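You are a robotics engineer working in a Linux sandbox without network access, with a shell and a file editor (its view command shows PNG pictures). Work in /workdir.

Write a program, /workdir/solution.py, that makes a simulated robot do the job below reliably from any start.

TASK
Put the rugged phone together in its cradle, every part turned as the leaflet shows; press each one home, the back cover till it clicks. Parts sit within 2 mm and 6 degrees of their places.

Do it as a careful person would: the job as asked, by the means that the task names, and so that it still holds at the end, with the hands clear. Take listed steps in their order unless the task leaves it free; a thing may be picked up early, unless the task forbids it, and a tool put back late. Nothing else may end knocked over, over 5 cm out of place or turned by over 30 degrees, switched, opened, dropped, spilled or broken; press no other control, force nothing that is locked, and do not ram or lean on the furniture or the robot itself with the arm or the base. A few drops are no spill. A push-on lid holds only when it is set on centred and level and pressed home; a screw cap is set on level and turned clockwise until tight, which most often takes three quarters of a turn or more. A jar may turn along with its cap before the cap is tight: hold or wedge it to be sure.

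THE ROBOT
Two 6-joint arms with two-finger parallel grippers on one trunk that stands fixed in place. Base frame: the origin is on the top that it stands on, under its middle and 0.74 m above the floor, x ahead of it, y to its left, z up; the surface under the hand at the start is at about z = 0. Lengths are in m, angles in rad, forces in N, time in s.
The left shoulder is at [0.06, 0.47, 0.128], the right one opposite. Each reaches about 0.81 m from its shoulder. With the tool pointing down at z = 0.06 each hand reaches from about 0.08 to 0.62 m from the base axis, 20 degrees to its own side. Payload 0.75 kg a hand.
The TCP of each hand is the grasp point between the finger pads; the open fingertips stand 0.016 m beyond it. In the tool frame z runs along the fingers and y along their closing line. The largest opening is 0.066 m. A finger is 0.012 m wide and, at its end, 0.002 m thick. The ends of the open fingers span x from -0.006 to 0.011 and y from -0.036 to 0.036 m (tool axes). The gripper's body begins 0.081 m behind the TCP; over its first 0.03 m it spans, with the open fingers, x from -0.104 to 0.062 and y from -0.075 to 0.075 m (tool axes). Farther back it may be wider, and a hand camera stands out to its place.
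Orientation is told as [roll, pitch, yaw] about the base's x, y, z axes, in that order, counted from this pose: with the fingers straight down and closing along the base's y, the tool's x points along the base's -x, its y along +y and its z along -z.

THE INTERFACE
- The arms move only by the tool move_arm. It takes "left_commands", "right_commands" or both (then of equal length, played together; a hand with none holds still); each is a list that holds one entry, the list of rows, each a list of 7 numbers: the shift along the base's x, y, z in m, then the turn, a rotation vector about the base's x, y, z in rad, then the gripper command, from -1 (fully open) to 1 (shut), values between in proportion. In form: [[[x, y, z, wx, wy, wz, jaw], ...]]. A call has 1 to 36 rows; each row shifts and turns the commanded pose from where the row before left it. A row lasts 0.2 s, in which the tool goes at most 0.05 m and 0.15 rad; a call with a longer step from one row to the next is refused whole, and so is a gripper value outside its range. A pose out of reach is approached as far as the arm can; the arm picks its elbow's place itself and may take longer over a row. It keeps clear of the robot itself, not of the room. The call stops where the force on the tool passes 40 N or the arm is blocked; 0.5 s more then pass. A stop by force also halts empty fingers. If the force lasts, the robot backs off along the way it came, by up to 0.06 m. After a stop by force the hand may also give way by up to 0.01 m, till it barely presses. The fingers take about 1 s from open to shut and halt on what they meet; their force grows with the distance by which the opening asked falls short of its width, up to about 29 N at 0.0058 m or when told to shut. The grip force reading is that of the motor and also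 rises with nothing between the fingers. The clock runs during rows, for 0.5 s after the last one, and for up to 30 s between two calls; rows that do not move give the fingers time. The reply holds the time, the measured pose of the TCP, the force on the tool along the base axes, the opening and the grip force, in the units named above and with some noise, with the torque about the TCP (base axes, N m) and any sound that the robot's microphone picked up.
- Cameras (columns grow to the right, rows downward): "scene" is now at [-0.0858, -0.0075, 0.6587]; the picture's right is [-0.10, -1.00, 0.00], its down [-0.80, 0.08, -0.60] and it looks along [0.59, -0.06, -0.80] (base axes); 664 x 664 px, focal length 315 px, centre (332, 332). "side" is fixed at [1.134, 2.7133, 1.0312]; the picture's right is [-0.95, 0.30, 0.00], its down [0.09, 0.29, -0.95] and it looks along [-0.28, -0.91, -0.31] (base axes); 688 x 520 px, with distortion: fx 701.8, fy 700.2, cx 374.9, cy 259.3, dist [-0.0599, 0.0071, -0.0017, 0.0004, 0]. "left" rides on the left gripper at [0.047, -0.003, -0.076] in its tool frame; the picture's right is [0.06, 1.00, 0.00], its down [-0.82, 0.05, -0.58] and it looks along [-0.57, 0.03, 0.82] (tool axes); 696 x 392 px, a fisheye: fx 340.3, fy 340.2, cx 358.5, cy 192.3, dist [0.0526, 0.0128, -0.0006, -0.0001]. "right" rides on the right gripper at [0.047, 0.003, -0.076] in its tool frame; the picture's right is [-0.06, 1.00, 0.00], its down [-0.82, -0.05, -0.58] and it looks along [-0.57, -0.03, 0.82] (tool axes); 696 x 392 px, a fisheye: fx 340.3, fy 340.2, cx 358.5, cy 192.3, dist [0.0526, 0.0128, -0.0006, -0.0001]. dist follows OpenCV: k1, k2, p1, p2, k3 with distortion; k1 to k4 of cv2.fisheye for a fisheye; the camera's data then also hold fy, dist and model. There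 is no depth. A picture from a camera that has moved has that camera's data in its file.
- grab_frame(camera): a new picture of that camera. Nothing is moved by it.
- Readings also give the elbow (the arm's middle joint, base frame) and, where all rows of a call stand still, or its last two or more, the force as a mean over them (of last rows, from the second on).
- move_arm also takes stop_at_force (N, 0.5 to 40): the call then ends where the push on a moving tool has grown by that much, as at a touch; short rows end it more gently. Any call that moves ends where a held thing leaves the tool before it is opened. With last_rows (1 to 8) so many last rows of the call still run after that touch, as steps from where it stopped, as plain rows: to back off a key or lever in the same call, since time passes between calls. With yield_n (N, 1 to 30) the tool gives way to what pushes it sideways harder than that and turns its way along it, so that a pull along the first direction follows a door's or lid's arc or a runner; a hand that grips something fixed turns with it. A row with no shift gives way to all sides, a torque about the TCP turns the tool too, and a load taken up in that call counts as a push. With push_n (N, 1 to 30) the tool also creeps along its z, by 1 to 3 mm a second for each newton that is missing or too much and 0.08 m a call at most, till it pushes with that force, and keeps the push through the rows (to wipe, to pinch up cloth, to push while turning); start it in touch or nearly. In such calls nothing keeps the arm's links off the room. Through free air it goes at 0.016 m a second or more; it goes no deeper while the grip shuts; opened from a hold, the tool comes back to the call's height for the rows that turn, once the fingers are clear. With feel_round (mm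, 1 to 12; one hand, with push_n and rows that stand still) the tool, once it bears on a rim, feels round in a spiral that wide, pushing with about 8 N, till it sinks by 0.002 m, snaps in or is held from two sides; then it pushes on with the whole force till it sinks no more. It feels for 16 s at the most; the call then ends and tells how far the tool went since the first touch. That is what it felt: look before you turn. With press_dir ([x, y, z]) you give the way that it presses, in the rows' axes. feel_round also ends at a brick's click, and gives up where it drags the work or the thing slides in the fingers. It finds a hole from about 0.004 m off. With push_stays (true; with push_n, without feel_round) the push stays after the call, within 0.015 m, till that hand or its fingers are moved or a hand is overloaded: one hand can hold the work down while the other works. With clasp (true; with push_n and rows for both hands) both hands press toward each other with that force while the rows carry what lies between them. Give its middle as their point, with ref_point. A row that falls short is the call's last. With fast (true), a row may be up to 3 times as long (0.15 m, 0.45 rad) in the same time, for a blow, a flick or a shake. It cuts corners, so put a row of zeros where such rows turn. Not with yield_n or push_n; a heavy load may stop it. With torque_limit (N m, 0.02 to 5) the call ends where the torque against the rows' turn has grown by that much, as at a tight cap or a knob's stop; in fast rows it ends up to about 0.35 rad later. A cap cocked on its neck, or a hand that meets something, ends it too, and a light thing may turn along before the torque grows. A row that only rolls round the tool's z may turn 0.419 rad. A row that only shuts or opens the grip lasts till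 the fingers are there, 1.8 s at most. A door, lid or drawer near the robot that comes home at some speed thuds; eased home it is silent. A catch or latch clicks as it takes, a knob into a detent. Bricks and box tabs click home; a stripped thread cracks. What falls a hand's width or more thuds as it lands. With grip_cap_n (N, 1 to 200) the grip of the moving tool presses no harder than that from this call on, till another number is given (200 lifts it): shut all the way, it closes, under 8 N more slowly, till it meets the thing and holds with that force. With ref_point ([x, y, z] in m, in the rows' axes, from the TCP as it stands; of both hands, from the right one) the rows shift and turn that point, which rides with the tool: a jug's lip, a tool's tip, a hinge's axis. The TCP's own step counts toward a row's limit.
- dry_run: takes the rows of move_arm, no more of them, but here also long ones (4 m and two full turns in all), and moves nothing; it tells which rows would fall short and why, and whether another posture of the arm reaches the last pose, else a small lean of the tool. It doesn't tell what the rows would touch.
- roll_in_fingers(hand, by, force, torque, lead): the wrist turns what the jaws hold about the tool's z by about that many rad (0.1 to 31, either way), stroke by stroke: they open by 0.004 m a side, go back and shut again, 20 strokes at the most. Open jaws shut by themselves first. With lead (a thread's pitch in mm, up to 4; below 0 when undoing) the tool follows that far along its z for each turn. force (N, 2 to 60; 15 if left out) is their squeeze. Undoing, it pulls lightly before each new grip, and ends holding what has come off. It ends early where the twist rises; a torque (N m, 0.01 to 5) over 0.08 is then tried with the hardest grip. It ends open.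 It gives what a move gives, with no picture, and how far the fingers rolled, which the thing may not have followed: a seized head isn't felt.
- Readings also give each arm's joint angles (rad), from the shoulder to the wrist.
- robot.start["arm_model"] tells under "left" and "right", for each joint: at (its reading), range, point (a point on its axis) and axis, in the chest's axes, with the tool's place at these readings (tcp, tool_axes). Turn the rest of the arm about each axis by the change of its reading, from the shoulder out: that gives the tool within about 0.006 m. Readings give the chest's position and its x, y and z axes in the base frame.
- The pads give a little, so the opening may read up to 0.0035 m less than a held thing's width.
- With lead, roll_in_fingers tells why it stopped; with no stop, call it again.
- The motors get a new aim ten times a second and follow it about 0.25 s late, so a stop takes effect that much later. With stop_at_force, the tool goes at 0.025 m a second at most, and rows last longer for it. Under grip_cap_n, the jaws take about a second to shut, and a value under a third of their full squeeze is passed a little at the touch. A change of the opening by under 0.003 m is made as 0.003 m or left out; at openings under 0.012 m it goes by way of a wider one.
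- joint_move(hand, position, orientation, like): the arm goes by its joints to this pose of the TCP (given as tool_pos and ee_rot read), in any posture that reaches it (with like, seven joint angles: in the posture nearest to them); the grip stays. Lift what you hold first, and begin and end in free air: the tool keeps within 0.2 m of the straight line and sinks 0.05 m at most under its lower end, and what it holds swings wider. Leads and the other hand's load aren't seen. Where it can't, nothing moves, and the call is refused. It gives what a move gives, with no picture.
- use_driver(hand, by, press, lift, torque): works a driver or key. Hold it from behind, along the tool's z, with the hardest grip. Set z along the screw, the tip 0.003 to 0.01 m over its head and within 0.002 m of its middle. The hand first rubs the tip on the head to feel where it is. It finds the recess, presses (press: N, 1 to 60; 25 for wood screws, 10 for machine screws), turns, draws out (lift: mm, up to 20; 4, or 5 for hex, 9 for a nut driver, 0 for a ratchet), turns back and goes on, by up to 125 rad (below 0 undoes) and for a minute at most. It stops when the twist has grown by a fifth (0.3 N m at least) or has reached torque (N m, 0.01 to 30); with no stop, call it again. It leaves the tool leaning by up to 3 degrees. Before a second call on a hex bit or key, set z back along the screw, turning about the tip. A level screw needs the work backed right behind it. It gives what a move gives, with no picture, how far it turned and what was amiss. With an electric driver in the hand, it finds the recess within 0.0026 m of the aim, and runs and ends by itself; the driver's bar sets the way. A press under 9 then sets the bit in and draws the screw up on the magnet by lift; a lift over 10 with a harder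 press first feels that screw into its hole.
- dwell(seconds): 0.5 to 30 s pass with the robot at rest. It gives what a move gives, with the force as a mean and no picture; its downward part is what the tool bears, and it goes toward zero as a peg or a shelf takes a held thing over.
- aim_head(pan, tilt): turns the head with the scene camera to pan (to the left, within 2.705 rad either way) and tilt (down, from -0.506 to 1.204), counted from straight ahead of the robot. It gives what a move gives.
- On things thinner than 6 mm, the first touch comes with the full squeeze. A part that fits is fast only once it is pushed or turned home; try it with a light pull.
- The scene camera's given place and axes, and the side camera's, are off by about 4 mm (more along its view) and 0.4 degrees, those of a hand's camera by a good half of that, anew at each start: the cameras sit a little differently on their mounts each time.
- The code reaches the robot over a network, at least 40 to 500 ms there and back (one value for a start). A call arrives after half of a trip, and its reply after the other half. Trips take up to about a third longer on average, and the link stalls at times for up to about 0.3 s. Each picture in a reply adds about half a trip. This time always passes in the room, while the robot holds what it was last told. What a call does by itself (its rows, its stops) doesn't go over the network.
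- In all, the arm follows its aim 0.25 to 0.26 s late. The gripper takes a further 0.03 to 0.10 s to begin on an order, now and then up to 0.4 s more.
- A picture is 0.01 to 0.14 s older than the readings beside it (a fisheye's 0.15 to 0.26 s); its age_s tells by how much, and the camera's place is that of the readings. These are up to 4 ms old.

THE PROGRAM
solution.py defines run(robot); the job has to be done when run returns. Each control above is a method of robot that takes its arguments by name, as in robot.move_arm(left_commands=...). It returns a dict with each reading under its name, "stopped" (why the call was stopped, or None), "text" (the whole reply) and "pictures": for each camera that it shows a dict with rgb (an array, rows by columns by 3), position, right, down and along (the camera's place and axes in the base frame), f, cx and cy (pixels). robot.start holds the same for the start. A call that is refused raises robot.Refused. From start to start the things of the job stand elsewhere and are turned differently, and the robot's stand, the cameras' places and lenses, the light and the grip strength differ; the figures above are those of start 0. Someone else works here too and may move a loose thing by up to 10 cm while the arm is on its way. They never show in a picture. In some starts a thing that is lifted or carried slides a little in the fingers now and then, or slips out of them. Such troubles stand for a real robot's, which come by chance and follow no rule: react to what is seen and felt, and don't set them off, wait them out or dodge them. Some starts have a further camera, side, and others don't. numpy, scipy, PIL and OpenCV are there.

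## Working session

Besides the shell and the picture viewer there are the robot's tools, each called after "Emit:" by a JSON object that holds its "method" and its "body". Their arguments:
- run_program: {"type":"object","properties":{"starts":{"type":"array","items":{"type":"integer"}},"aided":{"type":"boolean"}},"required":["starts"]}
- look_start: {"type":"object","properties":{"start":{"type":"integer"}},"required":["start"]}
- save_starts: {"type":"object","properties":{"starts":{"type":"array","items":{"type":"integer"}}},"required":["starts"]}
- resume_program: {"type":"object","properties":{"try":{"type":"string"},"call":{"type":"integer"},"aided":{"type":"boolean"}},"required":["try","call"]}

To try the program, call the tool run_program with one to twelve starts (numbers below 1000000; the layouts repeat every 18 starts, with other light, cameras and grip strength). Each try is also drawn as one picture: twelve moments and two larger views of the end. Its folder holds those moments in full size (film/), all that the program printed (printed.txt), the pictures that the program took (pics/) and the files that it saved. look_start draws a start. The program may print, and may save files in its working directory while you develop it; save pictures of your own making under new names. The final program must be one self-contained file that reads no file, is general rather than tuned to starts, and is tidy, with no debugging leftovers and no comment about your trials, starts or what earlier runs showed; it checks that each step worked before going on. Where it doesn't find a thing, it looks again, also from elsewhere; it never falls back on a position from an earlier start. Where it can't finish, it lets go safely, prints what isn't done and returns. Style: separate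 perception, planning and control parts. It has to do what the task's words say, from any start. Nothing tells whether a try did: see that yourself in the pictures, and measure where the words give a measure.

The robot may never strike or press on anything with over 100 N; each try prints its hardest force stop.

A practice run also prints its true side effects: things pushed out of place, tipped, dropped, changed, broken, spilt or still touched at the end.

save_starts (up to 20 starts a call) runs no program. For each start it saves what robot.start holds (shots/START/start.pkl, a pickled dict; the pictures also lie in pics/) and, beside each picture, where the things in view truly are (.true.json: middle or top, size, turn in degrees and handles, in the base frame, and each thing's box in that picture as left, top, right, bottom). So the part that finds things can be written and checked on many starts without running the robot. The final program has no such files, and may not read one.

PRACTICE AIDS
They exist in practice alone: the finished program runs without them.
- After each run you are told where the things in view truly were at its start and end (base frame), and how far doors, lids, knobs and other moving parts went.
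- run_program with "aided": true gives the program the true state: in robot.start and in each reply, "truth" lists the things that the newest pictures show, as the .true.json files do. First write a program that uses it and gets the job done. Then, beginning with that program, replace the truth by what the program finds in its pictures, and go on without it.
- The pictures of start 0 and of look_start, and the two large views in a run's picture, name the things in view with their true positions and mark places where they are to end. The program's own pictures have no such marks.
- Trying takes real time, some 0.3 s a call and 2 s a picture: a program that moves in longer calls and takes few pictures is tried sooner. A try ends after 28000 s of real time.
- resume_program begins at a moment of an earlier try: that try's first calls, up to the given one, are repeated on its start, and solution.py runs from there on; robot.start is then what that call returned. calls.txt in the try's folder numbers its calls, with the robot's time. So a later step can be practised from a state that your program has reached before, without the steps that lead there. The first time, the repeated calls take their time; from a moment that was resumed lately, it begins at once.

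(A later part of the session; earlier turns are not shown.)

Emit:
{"method": "run_program", "body": {"starts": [7,8,9,10,11,12], "aided": true}}

```text
start 7: the program ran to its end; ended at 1124 s after 754 calls; force stops 0; side effects: none; picture: runs/021_start7/film.png
truly, at the start (base frame, m): phone main board middle [0.38, 0.185, 0.02], turned -82.0 degrees; earpiece middle [0.245, 0.245, 0.021], turned -15.0 degrees; earphone socket middle [0.22, -0.14, 0.021], turned -76.0 degrees; loudspeaker middle [0.29, -0.13, 0.021], turned -20.0 degrees; coin motor middle [0.38, -0.075, 0.021], turned -90.0 degrees; rugged battery middle [0.39, -0.005, 0.021], turned -85.0 degrees; shield can middle [0.405, 0.115, 0.02], turned -100.0 degrees; card reader middle [0.38, 0.065, 0.02], turned -78.0 degrees; storage module middle [0.4, 0.245, 0.02], turned -10.0 degrees; main camera middle [0.28, 0.17, 0.022], turned -75.0 degrees; wide camera middle [0.32, 0.235, 0.022], turned -102.0 degrees; front camera middle [0.215, 0.18, 0.021], turned -70.0 degrees; charging board middle [0.385, -0.135, 0.021], turned -100.0 degrees; back cover middle [0.209, -0.244, 0.02], turned 155.0 degrees; phone work board middle [0.305, 0.02, 0.009], turned -90.0 degrees; phone frame middle [0.26, 0.02, 0.014], turned -90.0 degrees
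truly, at the end (base frame, m): phone main board middle [0.26, 0.065, 0.017], turned -90.0 degrees; earpiece middle [0.234, 0.092, 0.018], turned -90.0 degrees; earphone socket middle [0.236, -0.053, 0.018], turned -90.0 degrees; loudspeaker middle [0.276, -0.035, 0.018], turned -90.0 degrees; coin motor middle [0.243, -0.034, 0.018], turned -90.0 degrees; rugged battery middle [0.39, -0.005, 0.021], turned -85.0 degrees; shield can middle [0.277, 0.066, 0.021], turned -90.0 degrees; card reader middle [0.258, 0.066, 0.021], turned -91.0 degrees; storage module middle [0.241, 0.066, 0.021], turned -90.0 degrees; main camera middle [0.285, 0.092, 0.019], turned -91.0 degrees; wide camera middle [0.266, 0.092, 0.019], turned -90.0 degrees; front camera middle [0.25, 0.092, 0.018], turned -89.0 degrees; charging board middle [0.27, -0.054, 0.018], turned -90.0 degrees; back cover middle [0.209, -0.244, 0.02], turned 155.0 degrees; phone work board middle [0.305, 0.02, 0.009], turned -90.0 degrees; phone frame middle [0.26, 0.02, 0.014], turned -90.0 degrees
battery  1340, in run
    job.install(part)
    ~~~~~~~~~~~^^^^^^
  File "solution.py", line 1267, in install
    self.pick(part)
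    ~~~~~~~~~^^^^^^
  File "solution.py", line 1149, in pick
    raise Setback(f"the fingers did not get to the {part.name}")
sol.Setback: the fingers did not get to the battery

start 8: the program ran to its end; ended at 1321 s after 834 calls; force stops 0; side effects: none; picture: runs/021_start8/film.png
truly, at the start (base frame, m): phone main board middle [0.43, 0.185, 0.02], turned -82.0 degrees; earpiece middle [0.295, 0.245, 0.021], turned -15.0 degrees; earphone socket middle [0.27, -0.14, 0.021], turned -76.0 degrees; loudspeaker middle [0.34, -0.13, 0.021], turned -20.0 degrees; coin motor middle [0.43, -0.075, 0.021], turned -90.0 degrees; rugged battery middle [0.44, -0.005, 0.021], turned -85.0 degrees; shield can middle [0.455, 0.115, 0.02], turned -100.0 degrees; card reader middle [0.43, 0.065, 0.02], turned -78.0 degrees; storage module middle [0.45, 0.245, 0.02], turned -10.0 degrees; main camera middle [0.33, 0.17, 0.022], turned -75.0 degrees; wide camera middle [0.37, 0.235, 0.022], turned -102.0 degrees; front camera middle [0.265, 0.18, 0.021], turned -70.0 degrees; charging board middle [0.435, -0.135, 0.021], turned -100.0 degrees; back cover middle [0.284, -0.284, 0.02], turned -97.0 degrees; phone frame middle [0.31, 0.02, 0.014], turned -90.0 degrees; phone work board middle [0.355, 0.02, 0.009], turned -90.0 degrees
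truly, at the end (base frame, m): phone main board middle [0.31, 0.065, 0.017], turned -90.0 degrees; earpiece middle [0.284, 0.092, 0.018], turned -90.0 degrees; earphone socket middle [0.286, -0.054, 0.018], turned -90.0 degrees; loudspeaker middle [0.326, -0.035, 0.018], turned -90.0 degrees; coin motor middle [0.294, -0.035, 0.018], turned -90.0 degrees; rugged battery middle [0.31, 0.012, 0.018], turned -90.0 degrees; shield can middle [0.327, 0.066, 0.021], turned -89.0 degrees; card reader middle [0.308, 0.066, 0.021], turned -90.0 degrees; storage module middle [0.291, 0.066, 0.021], turned -90.0 degrees; main camera middle [0.335, 0.092, 0.019], turned -90.0 degrees; wide camera middle [0.316, 0.092, 0.019], turned -90.0 degrees; front camera middle [0.3, 0.092, 0.018], turned -90.0 degrees; charging board middle [0.32, -0.054, 0.018], turned -90.0 degrees; back cover middle [0.31, 0.02, 0.026], turned -90.0 degrees; phone frame middle [0.31, 0.02, 0.014], turned -90.0 degrees; phone work board middle [0.355, 0.02, 0.009], turned -90.0 degrees

start 9: the program ran to its end; ended at 1391 s after 901 calls; force stops 0; side effects: none; picture: runs/021_start9/film.png
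truly, at the start (base frame, m): phone main board middle [0.38, 0.185, 0.02], turned -82.0 degrees; earpiece middle [0.245, 0.245, 0.021], turned -15.0 degrees; earphone socket middle [0.22, -0.14, 0.021], turned -76.0 degrees; loudspeaker middle [0.29, -0.13, 0.021], turned -20.0 degrees; coin motor middle [0.38, -0.075, 0.021], turned -90.0 degrees; rugged battery middle [0.39, -0.005, 0.021], turned -85.0 degrees; shield can middle [0.405, 0.115, 0.02], turned -100.0 degrees; card reader middle [0.38, 0.065, 0.02], turned -78.0 degrees; storage module middle [0.4, 0.245, 0.02], turned -10.0 degrees; main camera middle [0.28, 0.17, 0.022], turned -75.0 degrees; wide camera middle [0.32, 0.235, 0.022], turned -102.0 degrees; front camera middle [0.215, 0.18, 0.021], turned -70.0 degrees; charging board middle [0.385, -0.135, 0.021], turned -100.0 degrees; back cover middle [0.202, -0.26, 0.02], turned -130.0 degrees; phone work board middle [0.305, 0.02, 0.009], turned -90.0 degrees; phone frame middle [0.26, 0.02, 0.014], turned -90.0 degrees
truly, at the end (base frame, m): phone main board middle [0.26, 0.065, 0.017], turned -90.0 degrees; earpiece middle [0.234, 0.092, 0.018], turned -89.0 degrees; loudspeaker middle [0.276, -0.035, 0.018], turned -90.0 degrees; coin motor middle [0.243, -0.034, 0.018], turned -90.0 degrees; rugged battery middle [0.26, 0.012, 0.018], turned -90.0 degrees; shield can middle [0.277, 0.066, 0.021], turned -91.0 degrees; card reader middle [0.258, 0.066, 0.021], turned -90.0 degrees; storage module middle [0.241, 0.066, 0.021], turned -91.0 degrees; main camera middle [0.285, 0.092, 0.019], turned -91.0 degrees; wide camera middle [0.266, 0.092, 0.019], turned -90.0 degrees; front camera middle [0.25, 0.092, 0.018], turned -90.0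 degrees; charging board middle [0.27, -0.054, 0.018], turned -91.0 degrees; back cover middle [0.26, 0.02, 0.026], turned -90.0 degrees; phone frame middle [0.26, 0.02, 0.014], turned -90.0 degrees; phone work board middle [0.305, 0.02, 0.009], turned -90.0 degrees; yellow small plug middle [0.206, 0.401, 0.009], turned 90.0 degrees

start 10: the program ran to its end; ended at 1281 s after 879 calls; force stops 0; side effects: none; picture: runs/021_start10/film.png
truly, at the start (base frame, m): phone main board middle [0.43, 0.185, 0.02], turned -82.0 degrees; earpiece middle [0.295, 0.245, 0.021], turned -15.0 degrees; earphone socket middle [0.27, -0.14, 0.021], turned -76.0 degrees; loudspeaker middle [0.34, -0.13, 0.021], turned -20.0 degrees; coin motor middle [0.43, -0.075, 0.021], turned -90.0 degrees; rugged battery middle [0.44, -0.005, 0.021], turned -85.0 degrees; shield can middle [0.455, 0.115, 0.02], turned -100.0 degrees; card reader middle [0.43, 0.065, 0.02], turned -78.0 degrees; storage module middle [0.45, 0.245, 0.02], turned -10.0 degrees; main camera middle [0.33, 0.17, 0.022], turned -75.0 degrees; wide camera middle [0.37, 0.235, 0.022], turned -102.0 degrees; front camera middle [0.265, 0.18, 0.021], turned -70.0 degrees; charging board middle [0.435, -0.135, 0.021], turned -100.0 degrees; back cover middle [0.298, -0.293, 0.02], turned 99.0 degrees; yellow lead middle [0.397, 0.401, 0.007]; phone frame middle [0.31, 0.02, 0.014], turned -90.0 degrees
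truly, at the end (base frame, m): phone main board middle [0.31, 0.065, 0.017], turned -90.0 degrees; earpiece middle [0.284, 0.092, 0.018], turned -90.0 degrees; loudspeaker middle [0.326, -0.035, 0.018], turned -90.0 degrees; coin motor middle [0.293, -0.035, 0.018], turned -91.0 degrees; rugged battery middle [0.31, 0.012, 0.018], turned -90.0 degrees; shield can middle [0.327, 0.066, 0.021], turned -90.0 degrees; card reader middle [0.308, 0.066, 0.021], turned -90.0 degrees; storage module middle [0.291, 0.066, 0.021], turned -90.0 degrees; main camera middle [0.335, 0.092, 0.019], turned -90.0 degrees; wide camera middle [0.316, 0.092, 0.019], turned -90.0 degrees; front camera middle [0.3, 0.092, 0.018], turned -90.0 degrees; charging board middle [0.32, -0.054, 0.018], turned -90.0 degrees; back cover middle [0.31, 0.02, 0.026], turned -90.0 degrees; phone frame middle [0.31, 0.02, 0.014], turned -90.0 degrees; phone work board middle [0.355, 0.02, 0.009], turned -90.0 degrees; yellow small plug middle [0.256, 0.401, 0.009], turned 90.0 degrees

start 11: the program ran to its end; ended at 182 s after 71 calls; force stops 0; side effects: none; picture: runs/021_start11/film.png
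truly, at the start (base frame, m): phone main board middle [0.43, 0.185, 0.02], turned -82.0 degrees; earpiece middle [0.295, 0.245, 0.021], turned -15.0 degrees; earphone socket middle [0.27, -0.14, 0.021], turned -76.0 degrees; loudspeaker middle [0.34, -0.13, 0.021], turned -20.0 degrees; coin motor middle [0.43, -0.075, 0.021], turned -90.0 degrees; rugged battery middle [0.44, -0.005, 0.021], turned -85.0 degrees; shield can middle [0.455, 0.115, 0.02], turned -100.0 degrees; card reader middle [0.43, 0.065, 0.02], turned -78.0 degrees; storage module middle [0.45, 0.245, 0.02], turned -10.0 degrees; main camera middle [0.33, 0.17, 0.022], turned -75.0 degrees; wide camera middle [0.37, 0.235, 0.022], turned -102.0 degrees; front camera middle [0.265, 0.18, 0.021], turned -70.0 degrees; charging board middle [0.435, -0.135, 0.021], turned -100.0 degrees; back cover middle [0.336, -0.219, 0.02], turned 10.0 degrees; phone frame middle [0.31, 0.02, 0.014], turned -90.0 degrees; phone work board middle [0.355, 0.02, 0.009], turned -90.0 degrees
truly, at the end (base frame, m): phone main board middle [0.384, 0.139, 0.013], turned -94.0 degrees; earpiece middle [0.295, 0.245, 0.021], turned -15.0 degrees; earphone socket middle [0.27, -0.14, 0.021], turned -76.0 degrees; loudspeaker middle [0.34, -0.13, 0.021], turned -20.0 degrees; rugged battery middle [0.44, -0.005, 0.021], turned -85.0 degrees; shield can middle [0.455, 0.115, 0.02], turned -100.0 degrees; card reader middle [0.43, 0.065, 0.02], turned -78.0 degrees; main camera middle [0.33, 0.17, 0.022], turned -75.0 degrees; wide camera middle [0.37, 0.235, 0.022], turned -102.0 degrees; charging board middle [0.435, -0.135, 0.021], turned -100.0 degrees; back cover middle [0.336, -0.219, 0.02], turned 10.0 degrees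; phone work board middle [0.355, 0.02, 0.009], turned -90.0 degrees; phone frame middle [0.31, 0.02, 0.014], turned -90.0 degrees; phone leaflet middle [0.625, 0.028, 0.133], turned -91.0 degrees; yellow lead middle [0.397, 0.401, 0.007]; blue staff t-shirt middle [0.523, -0.452, 0.044], its own corners (two of the hem, then the upper outer ends) [[0.515, -0.358, 0.003], [0.542, -0.462, 0.002], [0.394, -0.371, 0.012], [0.582, -0.383, 0.001]], the middle of its top edge [0.491, -0.562, 0.004], 12% lying open
main board ^^^^^^^^^^^^^^^^^^^^^^^^^^^^^^^^^^^^^^^^^^^
  File "solution.py", line 884, in send
    raise Setback(f"the {self.name} arm was stopped: {reply['stopped']}")
sol.Setback: the left arm was stopped: stopped in row 8 (left hand): the held thing left the tool; the commanded pose is now the measured one

start 12: the program ran to its end; ended at 1096 s after 749 calls; force stops 0; side effects: none; picture: runs/021_start12/film.png
truly, at the start (base frame, m): phone main board middle [0.38, 0.185, 0.02], turned -82.0 degrees; earpiece middle [0.245, 0.245, 0.021], turned -15.0 degrees; earphone socket middle [0.22, -0.14, 0.021], turned -76.0 degrees; loudspeaker middle [0.29, -0.13, 0.021], turned -20.0 degrees; coin motor middle [0.38, -0.075, 0.021], turned -90.0 degrees; rugged battery middle [0.39, -0.005, 0.021], turned -85.0 degrees; shield can middle [0.405, 0.115, 0.02], turned -100.0 degrees; card reader middle [0.38, 0.065, 0.02], turned -78.0 degrees; storage module middle [0.4, 0.245, 0.02], turned -10.0 degrees; main camera middle [0.28, 0.17, 0.022], turned -75.0 degrees; wide camera middle [0.32, 0.235, 0.022], turned -102.0 degrees; front camera middle [0.215, 0.18, 0.021], turned -70.0 degrees; charging board middle [0.385,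 -0.135, 0.021], turned -100.0 degrees; back cover middle [0.236, -0.269, 0.02], turned -115.0 degrees; phone work board middle [0.305, 0.02, 0.009], turned -90.0 degrees; phone frame middle [0.26, 0.02, 0.014], turned -90.0 degrees
truly, at the end (base frame, m): phone main board middle [0.26, 0.065, 0.017], turned -90.0 degrees; earpiece middle [0.234, 0.092, 0.018], turned -90.0 degrees; earphone socket middle [0.237, -0.053, 0.018], turned -90.0 degrees; loudspeaker middle [0.277, -0.034, 0.018], turned -90.0 degrees; coin motor middle [0.244, -0.034, 0.018], turned -90.0 degrees; rugged battery middle [0.39, -0.005, 0.021], turned -85.0 degrees; shield can middle [0.277, 0.067, 0.021], turned -90.0 degrees; card reader middle [0.258, 0.067, 0.021], turned -90.0 degrees; storage module middle [0.241, 0.067, 0.021], turned -89.0 degrees; main camera middle [0.285, 0.093, 0.019], turned -91.0 degrees; wide camera middle [0.266, 0.093, 0.019], turned -90.0 degrees; front camera middle [0.25, 0.092, 0.018], turned -90.0 degrees; charging board middle [0.271, -0.053, 0.018], turned -89.0 degrees; back cover middle [0.236, -0.269, 0.02], turned -115.0 degrees; phone frame middle [0.26, 0.021, 0.014], turned -90.0 degrees; phone work board middle [0.305, 0.02, 0.009], turned -90.0 degrees
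battery 0, in run
    job.install(part)
    ~~~~~~~~~~~^^^^^^
  File "solution.py", line 1267, in install
    self.pick(part)
    ~~~~~~~~~^^^^^^
  File "solution.py", line 1153, in pick
    raise Setback(f"the fingers did not close on the {part.name}")
sol.Setback: the fingers did not close on the battery
```

```bash
cd /workdir && ls && cat build.sh && wc -l src/*.py dev/*.py
```

```text
build.sh
dev
keep
pics
runs
shots
solution.py
src
start0
#!/bin/sh
cd /workdir; if [ -n "$1" ]; then cat src/[a-y]_*.py dev/hook.py "$@" > solution.py; else cat src/[a-z]_*.py > solution.py; fi
python3 -m py_compile solution.py; rm -rf __pycache__
   126 src/a_geometry.py
   105 src/b_model.py
   177 src/c_vision.py
   157 src/d_find.py
    84 src/e_hand.py
    91 src/f_locate.py
    54 src/g_plan.py
   231 src/h_control.py
   254 src/j_job.py
    21 dev/aims.py
    22 dev/aims2.py
    40 dev/aims3.py
    14 dev/aims4.py
     8 dev/an10.py
     6 dev/an11.py
    23 dev/an12.py
    11 dev/an13.py
    12 dev/an14.py
    13 dev/an15.py
    11 dev/an16.py
    25 dev/an17.py
     6 dev/an18.py
     5 dev/an19.py
     6 dev/an20.py
    16 dev/an3.py
    13 dev/an3b.py
    24 dev/an4.py
     5 dev/an8.py
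    10 dev/an9.py
    84 dev/ba.py
    47 dev/ba2.py
    50 dev/cal1.py
    73 dev/cal2.py
    12 dev/cal3.py
    40 dev/cam.py
    31 dev/collect.py
    22 dev/ctl.py
    18 dev/e1.py
    33 dev/e2.py
    21 dev/e3.py
    22 dev/e4.py
    24 dev/e5.py
    34 dev/fing.py
    48 dev/fing2.py
    53 dev/hook.py
    28 dev/kin.py
    25 dev/lib.py
    17 dev/mont.py
    28 dev/parts0.py
    22 dev/plot.py
    19 dev/pm.py
    68 dev/pm2.py
    29 dev/refine.py
    24 dev/t1.py
    25 dev/t2.py
    25 dev/t3.py
     5 dev/t4.py
     9 dev/t5.py
    16 dev/t6.py
    22 dev/views0.py
    32 dev/x1.py
    20 dev/x2.py
    23 dev/x3.py
    13 dev/x4.py
    12 dev/x5.py
    26 dev/x6.py
    25 dev/x7.py
    27 dev/x8.py
    21 dev/x9.py
    31 dev/xlib.py
    12 dev/zoom.py
  2786 total
```

```bash
cd /workdir && cat src/a_*.py src/b_*.py
```

```text
"""Puts the rugged phone together in its cradle.

All lengths are in millimetres. The world frame is that of the cradle: x runs along the phone from
its camera end to its speaker end, y across it, away from the robot, and z up from the table.
"""
from dataclasses import dataclass
from functools import lru_cache, partial

import cv2
import numpy as np
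from scipy.ndimage import gaussian_filter1d, map_coordinates
from scipy.spatial.transform import Rotation

# ======================================================================================
# Geometry
# ======================================================================================

UP = np.array([0.0, 0.0, 1.0])


def rotation(vector):
    return cv2.Rodrigues(np.asarray(vector, float))[0]


def rotation_vector(matrix):
    return Rotation.from_matrix(matrix).as_rotvec()


def make_pose(position=(0, 0, 0), axes=np.eye(3)):
    pose = np.eye(4)
    pose[:3, :3], pose[:3, 3] = axes, position
    return pose


def level_pose(x, y, z, yaw=0.0):
    return make_pose((x, y, z), rotation((0, 0, yaw)))


def inverse(pose):
    return make_pose(-pose[:3, :3].T @ pose[:3, 3], pose[:3, :3].T)


def apply(pose, points):
    return np.asarray(points, float) @ pose[:3, :3].T + pose[:3, 3]


def nudged(pose, step):
    """The pose shifted by step[:3] and turned about its own origin by step[3:], in outer axes."""
    return make_pose(pose[:3, 3] + step[:3], rotation(step[3:]) @ pose[:3, :3])


def shifted(pose, x=0.0, y=0.0, z=0.0):
    return make_pose(pose[:3, 3] + (x, y, z), pose[:3, :3])


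def step_between(start, end):
    """The step with which nudged(start, step) is end."""
    return np.r_[end[:3, 3] - start[:3, 3], rotation_vector(end[:3, :3] @ start[:3, :3].T)]


def yaw_of(pose):
    return np.arctan2(pose[1, 0], pose[0, 0])


def wrapped(angle, period=2 * np.pi):
    return (angle + period / 2) % period - period / 2


def unit(vectors):
    return vectors / (np.linalg.norm(vectors, axis=-1, keepdims=True) + 1e-12)


def orthonormal(columns):
    left, _, right = np.linalg.svd(np.array(columns, float).T)
    return left @ right


def twists(axes, points, origin):
    """As columns, the steps that a frame at the origin makes per radian about axes through points."""
    return np.c_[np.cross(axes, origin - points), axes].T


def spread(shift, degrees):
    """Covariance of a pose that is uncertain by so many millimetres and degrees."""
    sigma = np.r_[np.broadcast_to(shift, 3), np.radians(np.broadcast_to(degrees, 3))]
    return np.diag(sigma ** 2)


class Linkage:
    """Six joints that carry a tool. forward(joints) gives the tool's pose, the axes and points on them."""

    def solve(self, pose, joints):
        """The joint angles near the given ones that bring the tool nearest to the pose."""
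        weight = np.array([1, 1, 1, 300, 300, 300])
        for _ in range(40):
            tool, axes, points = self.forward(joints)
            miss = step_between(tool, pose) * weight
            if np.abs(miss).max() < 2e-3:
                break
            slopes = twists(axes, points, tool[:3, 3]) * weight[:, None]
            change = np.linalg.solve(slopes.T @ slopes + np.eye(6), slopes.T @ miss)
            joints = joints + change / max(1.0, np.abs(change).max() / 0.4)
        return joints


class Chain(Linkage):
    """An arm's nominal kinematics in the robot's base frame, by which it is read and commanded."""
    JOINTS = [0, 1, 3, 4, 5, 6]

    def __init__(self, model, chest):
        self.rest = np.array(model["at"])[self.JOINTS]
        self.limits = np.array(model["range"])[self.JOINTS]
        self.points = 1000 * (np.array(model["point"])[self.JOINTS] + chest)
        self.axes = unit(np.array(model["axis"])[self.JOINTS])
        self.tool = make_pose(1000 * (np.array(model["tcp"]) + chest), orthonormal(model["tool_axes"]))

    def forward(self, joints):
        pose, axes, points = np.eye(4), [], []
        for axis, point, angle in zip(self.axes, self.points, joints - self.rest):
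            axes.append(pose[:3, :3] @ axis)
            points.append(apply(pose, point))
            turn = rotation(axis * angle)
            pose = pose @ make_pose(point - turn @ point, turn)
        return pose @ self.tool, np.array(axes), np.array(points)


# ======================================================================================
# The phone, as the leaflet shows it
# ======================================================================================

MAT_TOP, RISER_TOP, FLOOR, BOARD_TOP, LEDGE = 10.0, 17.0, 14.0, 17.7, 15.0
MAT = (85, 135, 175)
BLACK, GREY, SILVER, WHITE = (50, 53, 55), (110, 116, 120), (150, 157, 160), (215, 225, 225)
GOLD, GREEN, LENS, ORANGE = (165, 140, 65), (48, 102, 76), (45, 53, 90), (215, 118, 55)
LESS_GREEN, BRIGHTER, DULLER = (0.8, -1.3, 0.7), (1, 0.3, 0.3), (-1, -0.3, -0.3)


@dataclass(frozen=True)
class Shape:
    """A rectangle or disc on a part, seen from above; raised ones have sides that show.

    contrast is the colour's change outwards at its edge, or zero where any change will do.
    """
    length: float
    width: float
    top: float
    colour: tuple
    x: float = 0.0
    y: float = 0.0
    contrast: tuple = (0, 0, 0)
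    round: bool = False
    raised: bool = False


@dataclass(frozen=True)
class Part:
    """The first shape is the body. The fingers close along grip_axis, with their tips at grip_height."""
    name: str
    shapes: tuple
    seat: tuple
    symmetry: int
    grip_axis: int = 0
    grip_height: float = 4.7
    snaps: bool = False

    @property
    def body(self):
        return self.shapes[0]

    @property
    def size(self):
        return np.array([self.body.length, self.body.width, max(shape.top for shape in self.shapes)])

    @property
    def grip_width(self):
        """The width of the first shape that reaches up between the fingers."""
        shape = next(shape for shape in self.shapes if shape.top > self.grip_height)
        return (shape.length, shape.width)[self.grip_axis]


patch, box = Shape, partial(Shape, raised=True)


def disc(diameter, *args, **options):
    return Shape(diameter, diameter, *args, round=True, **options)


def socket(length, width, y):
    """A silver fence on the main board."""
    return (patch(length + 2.9, width + 2.9, 5.1, SILVER, -1.5, y, DULLER),
            patch(length + 0.55, width + 0.45, 5.1, GREEN, -1.5, y, BRIGHTER))


def rings(diameter, top, x, y):
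    return (disc(diameter, top, GOLD, i * x, j * y, DULLER) for i in (1, -1) for j in (1, -1))


MAIN_BOARD = Part("main board", (
    box(29, 56, 3.7, GREEN, contrast=LESS_GREEN), patch(3.4, 18.2, 4.0, GOLD, 12.7, 0, DULLER),
    *rings(3.3, 3.9, 11.6, 25.7), *socket(20, 17, 17), *socket(19, 13, -2), *socket(16, 12, -19)),
    (-45, 0, FLOOR), 1, 0, 1.6)
COVER = Part("back cover", (
    box(171.5, 81.5, 10, ORANGE), disc(34, 19, BLACK, raised=True), patch(21, 40, 11, BLACK, -71.6, 16.1)),
    (0, 0, 16.0), 1, 0, 12.5, True)
PARTS = (
    MAIN_BOARD,
    Part("storage module", (box(16, 12, 4.6, (48, 97, 186)), patch(9.6, 7.2, 4.8, BLACK)),
         (-46.5, -19, BOARD_TOP), 2, 0, 2.2, True),
    Part("card reader", (box(19, 13, 4.7, (200, 178, 88)),), (-46.5, -2, BOARD_TOP), 2, 0, 2.2, True),
    Part("shield can", (box(20, 17, 5.0, WHITE),), (-46.5, 17, BOARD_TOP), 2, 0, 2.2, True),
    Part("wide camera", (box(13.9, 13.9, 8, (130, 80, 52)), disc(10.4, 9.2, BLACK, raised=True), disc(6.4, 9.6, LENS)),
         (-72, 6, FLOOR), 4, snaps=True),
    Part("main camera", (box(17, 17, 8, SILVER), disc(13.5, 9.2, BLACK, raised=True), disc(8.3, 9.7, LENS)),
         (-72, 25, FLOOR), 4, snaps=True),
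    Part("earpiece", (box(12, 15, 7.4, (185, 62, 62)), patch(7.8, 10.7, 7.7, (180, 135, 138))), (-72, -26, FLOOR), 2),
    Part("front camera", (box(11, 11, 7.7, WHITE), patch(6, 6, 7.9, GOLD)), (-72, -10, FLOOR), 4, snaps=True),
    Part("earphone socket", (box(14, 12, 7.4, (220, 200, 85)), *(patch(1.5, 12, 7.6, (190, 192, 170), x) for x in (-4, 0, 4))),
         (73.5, -24, FLOOR), 2),
    Part("charging board", (box(13.6, 42, 4.0, GREEN, contrast=LESS_GREEN), box(8.6, 8.6, 6.8, SILVER, 2.5, 0, DULLER),
                            *rings(2.1, 4.0, 5.6, 19.4)), (73.5, 10, FLOOR), 1, 1, 1.8, True),
    Part("coin motor", (disc(13, 7.9, SILVER, raised=True), disc(8.6, 7.9, (120, 88, 172))), (54.5, -17, FLOOR), 0, 1),
    Part("loudspeaker", (box(17.9, 29.9, 8.2, BLACK), patch(11.6, 19.6, 8.6, GREY)), (54.5, 16, FLOOR), 2, 1),
    Part("battery", (box(67.4, 55.1, 8.3, BLACK), patch(10.4, 18, 8.6, GOLD, -29.1)), (8, 0, FLOOR), 1, 1, 3.5),
    COVER,
)
BARS = (box(86.8, 7.72, 17, WHITE, 0, 46.76), box(86.8, 7.72, 17, WHITE, 0, -46.76),
        box(7.73, 50.06, 17, WHITE, 91.78), box(7.73, 50.06, 17, WHITE, -91.78))
PADS = tuple(patch(6, 2.5, 14.1, GOLD, *part.seat[:2]) for part in PARTS[4:12]) + (patch(4, 18, 14.1, GOLD, -22),)
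CRADLE = Part("cradle", (box(172.3, 82.2, LEDGE, GREY), *BARS), (0, 0, 0), 2)
```

```bash
cd /workdir && cat src/c_*.py src/d_*.py
```

```text
# ======================================================================================
# Perception: cameras and edges
# ======================================================================================


class View:
    """A picture with its lens, placed in the world."""

    def __init__(self, picture, pose):
        self.picture, self.pose = picture, pose
        self.image = np.asarray(picture["rgb"], np.float32)
        self.focal = np.array([picture["f"], picture.get("fy", picture["f"])])
        self.centre = np.array([picture["cx"], picture["cy"]])
        self.fisheye = picture.get("model") == "fisheye"
        self.distortion = np.array(picture.get("dist", np.zeros(5)), float)
        self.clear = np.zeros(self.image.shape[:2], np.uint8)
        self.clear[4:-4, 4:-4] = 1

    @property
    def position(self):
        return self.pose[:3, 3]

    def at(self, pose):
        view = View.__new__(View)
        view.__dict__.update(self.__dict__, pose=pose)
        return view

    def project(self, points):
        local = (np.asarray(points, float) - self.position) @ self.pose[:3, :3]
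        k = self.distortion
        if self.fisheye:
            radius = np.hypot(local[..., 0], local[..., 1]) + 1e-9
            angle = np.arctan2(radius, local[..., 2])
            s = np.minimum(angle, 1.6) ** 2
            scale = angle * (1 + s * (k[0] + s * (k[1] + s * (k[2] + s * k[3])))) / radius
        else:
            depth = np.maximum(local[..., 2], 1.0)
            s = np.minimum((local[..., 0] ** 2 + local[..., 1] ** 2) / depth ** 2, 2.0)
            scale = (1 + s * (k[0] + s * (k[1] + s * k[4]))) / depth
        return local[..., :2] * scale[..., None] * self.focal + self.centre

    def sample(self, pixels, image=None):
        pixels = np.asarray(pixels, np.float32)
        grid = pixels.reshape(len(pixels), -1, 2)
        values = cv2.remap(self.image if image is None else image, grid, None, cv2.INTER_LINEAR)
        return values.reshape(pixels.shape[:-1] + values.shape[2:])

    def shows(self, pixels):
        return self.sample(pixels, self.clear) > 0

    def hide(self, outline):
        """Marks what lies behind a closed outline in space as unseen."""
        corners = np.asarray(outline, float)
        points = np.linspace(corners, np.roll(corners, -1, 0), 12, axis=1).reshape(-1, 3)
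        pixels = [self.project(points).round().astype(np.int32)]
        cv2.fillPoly(self.clear, pixels, 0)
        cv2.polylines(self.clear, pixels, True, 0, 7)

    def flatten(self, plane, size, scale):
        """The picture laid onto a plane around its origin, and which pixels of that are seen."""
        x, y = (np.arange(-int(s * scale / 2), int(s * scale / 2) + 1) / scale for s in size)
        grid = np.stack(np.broadcast_arrays(x[None], y[:, None], 0.0), -1)
        pixels = self.project(apply(plane, grid))
        return self.sample(pixels), self.shows(pixels)


@dataclass
class Edges:
    """Points on edges. contrast is the colour's change outwards, or zero where any will do."""
    points: np.ndarray
    tangents: np.ndarray
    outwards: np.ndarray
    contrast: np.ndarray
    weights: np.ndarray

    @staticmethod
    def along(start, end, outwards, contrast=(0, 0, 0), weight=1.0, pitch=1.2, margin=0.8):
        start, end = np.array(start, float), np.array(end, float)
        length, tangent = np.linalg.norm(end - start), unit(end - start)
        count = max(1, int((length - 2 * margin) / pitch))
        reach = margin + (np.arange(count) + 0.5) / count * (length - 2 * margin)
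        return Edges(start + reach[:, None] * tangent, *(np.tile(np.array(v, float), (count, 1))
                     for v in (tangent, outwards, contrast)), np.full(count, weight))

    @staticmethod
    def join(pieces):
        return Edges(*(np.concatenate(column) for column in zip(*(vars(p).values() for p in pieces))))

    def __getitem__(self, chosen):
        return Edges(*(column[chosen] for column in vars(self).values()))

    def placed(self, pose):
        turn = pose[:3, :3].T
        return Edges(apply(pose, self.points), self.tangents @ turn, self.outwards @ turn,
                     self.contrast, self.weights)

    def in_sight(self, eye, solids):
        return self[~behind(eye, self.points, solids)]


def behind(eye, points, solids):
    """Which points are hidden by a solid, given as the pose of its foot and its size."""
    hidden = np.zeros(len(points), bool)
    for pose, size in solids:
        local = inverse(pose)
        origin, half = apply(local, eye), np.array(size[:2]) / 2 + 1.0
        way = apply(local, points) - origin + 1e-9
        near, far = (np.r_[-half, 0.0] - origin) / way, (np.r_[half, size[2] + 0.5] - origin) / way
        enters, leaves = np.minimum(near, far).max(1), np.maximum(near, far).min(1)
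        hidden |= (enters < leaves) & (enters < 1)
    return hidden


def trace(view, edges, reach):
    """Seeks each edge within so many pixels: where it lies, its normal, and whether it is there."""
    pixels = view.project(edges.points)
    tangents = unit(view.project(edges.points + 0.1 * edges.tangents) - pixels)
    normals = tangents[:, ::-1] * (1, -1)
    normals *= np.sign(((view.project(edges.points + 0.1 * edges.outwards) - pixels) * normals).sum(1))[:, None]
    across = np.arange(-reach - 2.5, reach + 2.51, 0.25)
    strip = (pixels[:, None, None] + normals[:, None, None] * across[:, None, None]
             + tangents[:, None, None] * np.array([-1.5, -0.5, 0.5, 1.5])[:, None])
    slope = 4 * gaussian_filter1d(view.sample(strip).mean(2), 2.5, axis=1, order=1)
    steepness, directed = np.linalg.norm(slope, axis=2), np.einsum("nsc,nc->ns", slope, unit(edges.contrast))
    strength = np.where(edges.contrast.any(1)[:, None], np.sqrt(steepness * np.maximum(directed, 0)), steepness)
    peaks = (strength > np.roll(strength, 1, 1)) & (strength >= np.roll(strength, -1, 1)) & (abs(across) <= reach)
    rating = np.where(peaks, strength, 0) * np.exp(-(across / reach) ** 2)
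    rows, best = np.arange(len(pixels)), np.clip(rating.argmax(1), 1, len(across) - 2)
    before, top, after = (strength[rows, best + k] for k in (-1, 0, 1))
    offsets = across[best] + 0.125 * (before - after) / np.minimum(before - 2 * top + after, -1e-6)
    found = (rating[rows, best] > 0) & (top > 4.0)
    return pixels + normals * np.clip(offsets, -reach, reach)[:, None], normals, found


@dataclass
class Fit:
    """A fitted pose, what the pictures alone tell about it, and how much of the model they show."""
    pose: np.ndarray
    covariance: np.ndarray
    information: np.ndarray
    pull: np.ndarray
    seen: float
    agreement: float


def fit_edges(scene, pose, covariance, reaches, moves_camera=False):
    """Moves a pose until edges lie on those in the pictures; scene(pose) lists views with their edges."""
    prior, stiffness = pose, np.linalg.inv(covariance)
    sign = -1.0 if moves_camera else 1.0
    for reach in reaches:
        matches, expected, start = [], 0.0, pose
        for view, edges in scene(pose):
            edges = edges[view.shows(view.project(edges.points))] if len(edges.points) else edges
            if len(edges.points):
                targets, normals, found = trace(view, edges, reach)
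                matches.append((view, edges[found], targets[found], normals[found]))
                expected += edges.weights.sum()
        for _ in range(4):
            information, pull, agreeing = np.zeros((6, 6)), np.zeros(6), 0.0
            change = pose @ inverse(start)
            for view, edges, targets, normals in matches:
                view = view.at(change @ view.pose) if moves_camera else view
                points = edges.points if moves_camera else apply(change, edges.points)
                pixels = view.project(points[:, None] + np.r_[np.zeros((1, 3)), 0.01 * np.eye(3)])
                misses = np.einsum("nkp,np->nk", targets[:, None] - pixels, normals)
                miss, slopes = misses[:, 0], (misses[:, :1] - misses[:, 1:]) / 0.01
                slopes = sign * np.c_[slopes, np.cross(points - pose[:3, 3], slopes)]
                weights = edges.weights / (1 + (4 * miss / reach) ** 2) / (0.45 * reach) ** 2
                information += slopes.T @ (slopes * weights[:, None])
                pull += slopes.T @ (weights * miss)
                agreeing += edges.weights[abs(miss) < 0.9].sum()
            step = np.linalg.solve(information + stiffness, pull + stiffness @ step_between(pose, prior))
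            pose, pull = nudged(pose, step), pull - information @ step
    return Fit(pose, np.linalg.inv(information + stiffness), information, pull, expected,
               agreeing / max(expected, 1e-6))


# ======================================================================================
# Perception: parts, cradle and fingers
# ======================================================================================

SIDES = ((1, 0, 0), (-1, 0, 0), (0, 1, 0), (0, -1, 0))


def side_of(shape, outwards, z):
    """The ends of one side of a rectangle at a height."""
    half = np.array([shape.length, shape.width, 0]) / 2
    middle, way = np.array([shape.x, shape.y, z]) + half * outwards, half * (1 - np.abs(outwards))
    return middle - way, middle + way


def facing(eye, point, outwards):
    """How far an upright face is turned to the eye: the tangent of the slant at which it shows."""
    return (eye - point) @ outwards / (eye[2] - point[2])


def part_edges(part, eye):
    """A part's edges in its own frame as they show from the eye, trusted by how sharp they are."""
    pieces = []
    pitch = max(1.2, part.body.length / 60)
    for shape in part.shapes:
        if shape.round:
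            angles = np.linspace(0, 2 * np.pi, int(np.pi * shape.length / pitch), endpoint=False)
            outwards = np.c_[np.cos(angles), np.sin(angles), 0 * angles]
            points = outwards * shape.length / 2 + (shape.x, shape.y, shape.top)
            crease = shape.raised & (((eye - points) * outwards).sum(1) > 0)
            pieces.append(Edges(points, np.cross(UP, outwards), outwards, 0 * points + shape.contrast,
                                np.where(crease, 0.3, 1.0)))
            continue
        margin = 9.0 if shape.length > 100 else 0.8
        for outwards in SIDES:
            start, end = side_of(shape, outwards, shape.top)
            if np.linalg.norm(end - start) < 3:
                continue
            slant = facing(eye, start, outwards) if shape.raised else -1.0
            if slant > 0:
                pieces.append(Edges.along(start, end, outwards, (0, 0, 0), 0.15, pitch, margin))
            else:
                pieces.append(Edges.along(start, end, outwards, shape.contrast, 1.0, pitch, margin))
            if shape is part.body and slant > 0.25:
                pieces.append(Edges.along(*side_of(shape, outwards, 0.2), outwards, shape.contrast, 0.4, pitch, margin))
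    return Edges.join(pieces)


def bar_edges(eye):
    """The tops of the cradle's four white bars."""
    pieces = []
    for bar in BARS:
        for outwards in SIDES:
            start, end = side_of(bar, outwards, bar.top)
            crease = facing(eye, start, outwards) > 0
            if crease or np.dot(outwards, (bar.x, bar.y, 0)) >= 0:
                pieces.append(Edges.along(start, end, outwards, (-1, 0, 0), 0.4 if crease else 1.0, 2.5, 1.2))
    return Edges.join(pieces)


@lru_cache(maxsize=None)
def pad_edges():
    return Edges.join([Edges.along(*side_of(pad, outwards, pad.top), outwards, (-1, 0, 1), 0.7, 1.4, 0.5)
                       for pad in PADS for outwards in SIDES])


def frame_edges(eye):
    """The phone frame's outline beside the bars, the inside of its long rims, and its gold pads."""
    pieces = []
    for side in (1, -1):
        y, z = (36.75, FLOOR) if side * eye[1] < 36.75 else (36.9, 17.2)
        pieces.append(Edges.along((-58, side * y, z), (42, side * y, z), (0, side, 0), (-1, -1, -1), 0.5, 2.5))
    for outwards in SIDES:
        axis = 1 if outwards[0] else 0
        start, _ = side_of(CRADLE.body, outwards, LEDGE)
        if facing(eye, start, outwards) > 0:
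            start = start + (0, 0, -3.8) - 0.1 * np.array(outwards)
        for span in ((27, 34), (-27, -34)) if axis else ((50, 77), (-50, -77)):
            ends = np.array([start, start])
            ends[:, axis] = span
            pieces.append(Edges.along(*ends, outwards, (0, 0, 1), 0.3, 2.5, 0))
    return Edges.join(pieces + [pad_edges()])


def phone_edges(eye, seated):
    """The edges of the frame and of the parts that sit in it, in the frame's own axes."""
    solids = {part: (pose, part.size) for part, pose in seated.items()}
    pieces = [frame_edges(eye).in_sight(eye, solids.values())]
    for part, pose in seated.items():
        edges = part_edges(part, apply(inverse(pose), eye)).placed(pose)
        edges.weights = 0.3 * edges.weights
        pieces.append(edges.in_sight(eye, [solid for other, solid in solids.items() if other is not part]))
    return Edges.join(pieces)


def mat_colour(image):
    pixels = image[::3, ::3].reshape(-1, 3)
    red, green, blue = pixels.T
    bluish = (blue > 1.35 * red + 4) & (green > 1.15 * red) & (blue > green) & (blue < 1.7 * green)
    return np.median(pixels[bluish], axis=0) if bluish.sum() > 200 else np.array(MAT)


def features(image, mat):
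    """At half the resolution: how each pixel's colour differs from the mat's, and how its edge runs."""
    logs = np.log(cv2.GaussianBlur(image, (0, 0), 1.0) + 12) - np.log(np.float32(mat) + 12)
    red, green, blue = cv2.split(logs)
    hue = cv2.merge([red - blue, 2.0 * (green - 0.4 * red - 0.6 * blue)])
    strength = np.linalg.norm(hue, axis=2, keepdims=True)
    tint = np.dstack([hue / np.sqrt(strength + 0.05), 0.3 * green])
    dx, dy = (cv2.Sobel(logs, cv2.CV_32F, 1 - k, k, scale=0.125) for k in (0, 1))
    run = np.dstack([(dx * dx - dy * dy).sum(2), 2 * (dx * dy).sum(2)])
    run /= (dx * dx + dy * dy).sum(2, keepdims=True) + 0.07 ** 2
    return cv2.pyrDown(tint), cv2.pyrDown(run)


@lru_cache(maxsize=None)
def template(part, yaw, scale):
    """The features of a part seen from above with a rim of mat, and the mask of the two."""
    extent = np.max([(abs(s.x) + s.length / 2, abs(s.y) + s.width / 2) for s in part.shapes], axis=0) + 2.5 / scale
    half = int(np.linalg.norm(extent) * scale) + 1
    steps = np.arange(-4 * half, 4 * half + 1) / (4 * scale)
    x = steps[None] * np.cos(yaw) + steps[:, None] * np.sin(yaw)
    y = steps[:, None] * np.cos(yaw) - steps[None] * np.sin(yaw)
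    image = np.full(x.shape + (3,), MAT, np.float32)
    for shape in part.shapes:
        u, v = abs(x - shape.x) / shape.length, abs(y - shape.y) / shape.width
        image[(np.hypot(u, v) if shape.round else np.maximum(u, v)) < 0.5] = shape.colour
    mask = np.float32((abs(x) < extent[0]) & (abs(y) < extent[1]))[::4, ::4]
    return [layer * mask[..., None] for layer in features(cv2.pyrDown(image), MAT)], mask


def search(view, part, centre, size, foot=RISER_TOP, yaws=None, fineness=1.0):
    """Where in a level window the picture is most like the part: the likeness, up to 1, and the pose."""
    span = np.linalg.norm(part.size[:2])
    scale = float(np.clip(60 / span, 0.45, 1.5)) * fineness
    if yaws is None:
        count = int(np.ceil(max(56, span * 0.8) * fineness ** 2 / part.symmetry)) if part.symmetry else 1
        yaws = np.arange(count) * 2 * np.pi / max(1, part.symmetry) / count
    window = np.array(size) + 1.2 * span + 12 / scale
    image, seen = view.flatten(level_pose(*centre[:2], foot + part.body.top), window, 2 * scale)
    seen = np.float32(cv2.pyrDown(np.float32(seen)) > 0.95)
    layers = [layer * seen[..., None] for layer in features(image, mat_colour(view.image))]
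    energies, best = [(layer ** 2).sum(2) for layer in layers], (0.0, None)
    for yaw in yaws:
        drawn, mask = template(part, float(yaw), scale)
        likeness = 0.0
        for layer, energy, model in zip(layers, energies, drawn):
            own = (model ** 2).sum(2)
            shown = cv2.matchTemplate(seen, own, cv2.TM_CCORR)
            likeness += cv2.matchTemplate(layer, model, cv2.TM_CCORR) / (
                cv2.matchTemplate(energy, mask, cv2.TM_CCORR) + 0.75 * shown + 0.25 * own.sum())
        _, top, _, pixel = cv2.minMaxLoc(likeness)
        if top > best[0]:
            offset = (np.array(pixel) + len(mask) // 2 - (np.array(image.shape[1::-1]) - 1) / 4) / scale
            best = (top, level_pose(*(np.array(centre[:2]) + offset), foot, yaw))
    return best
```

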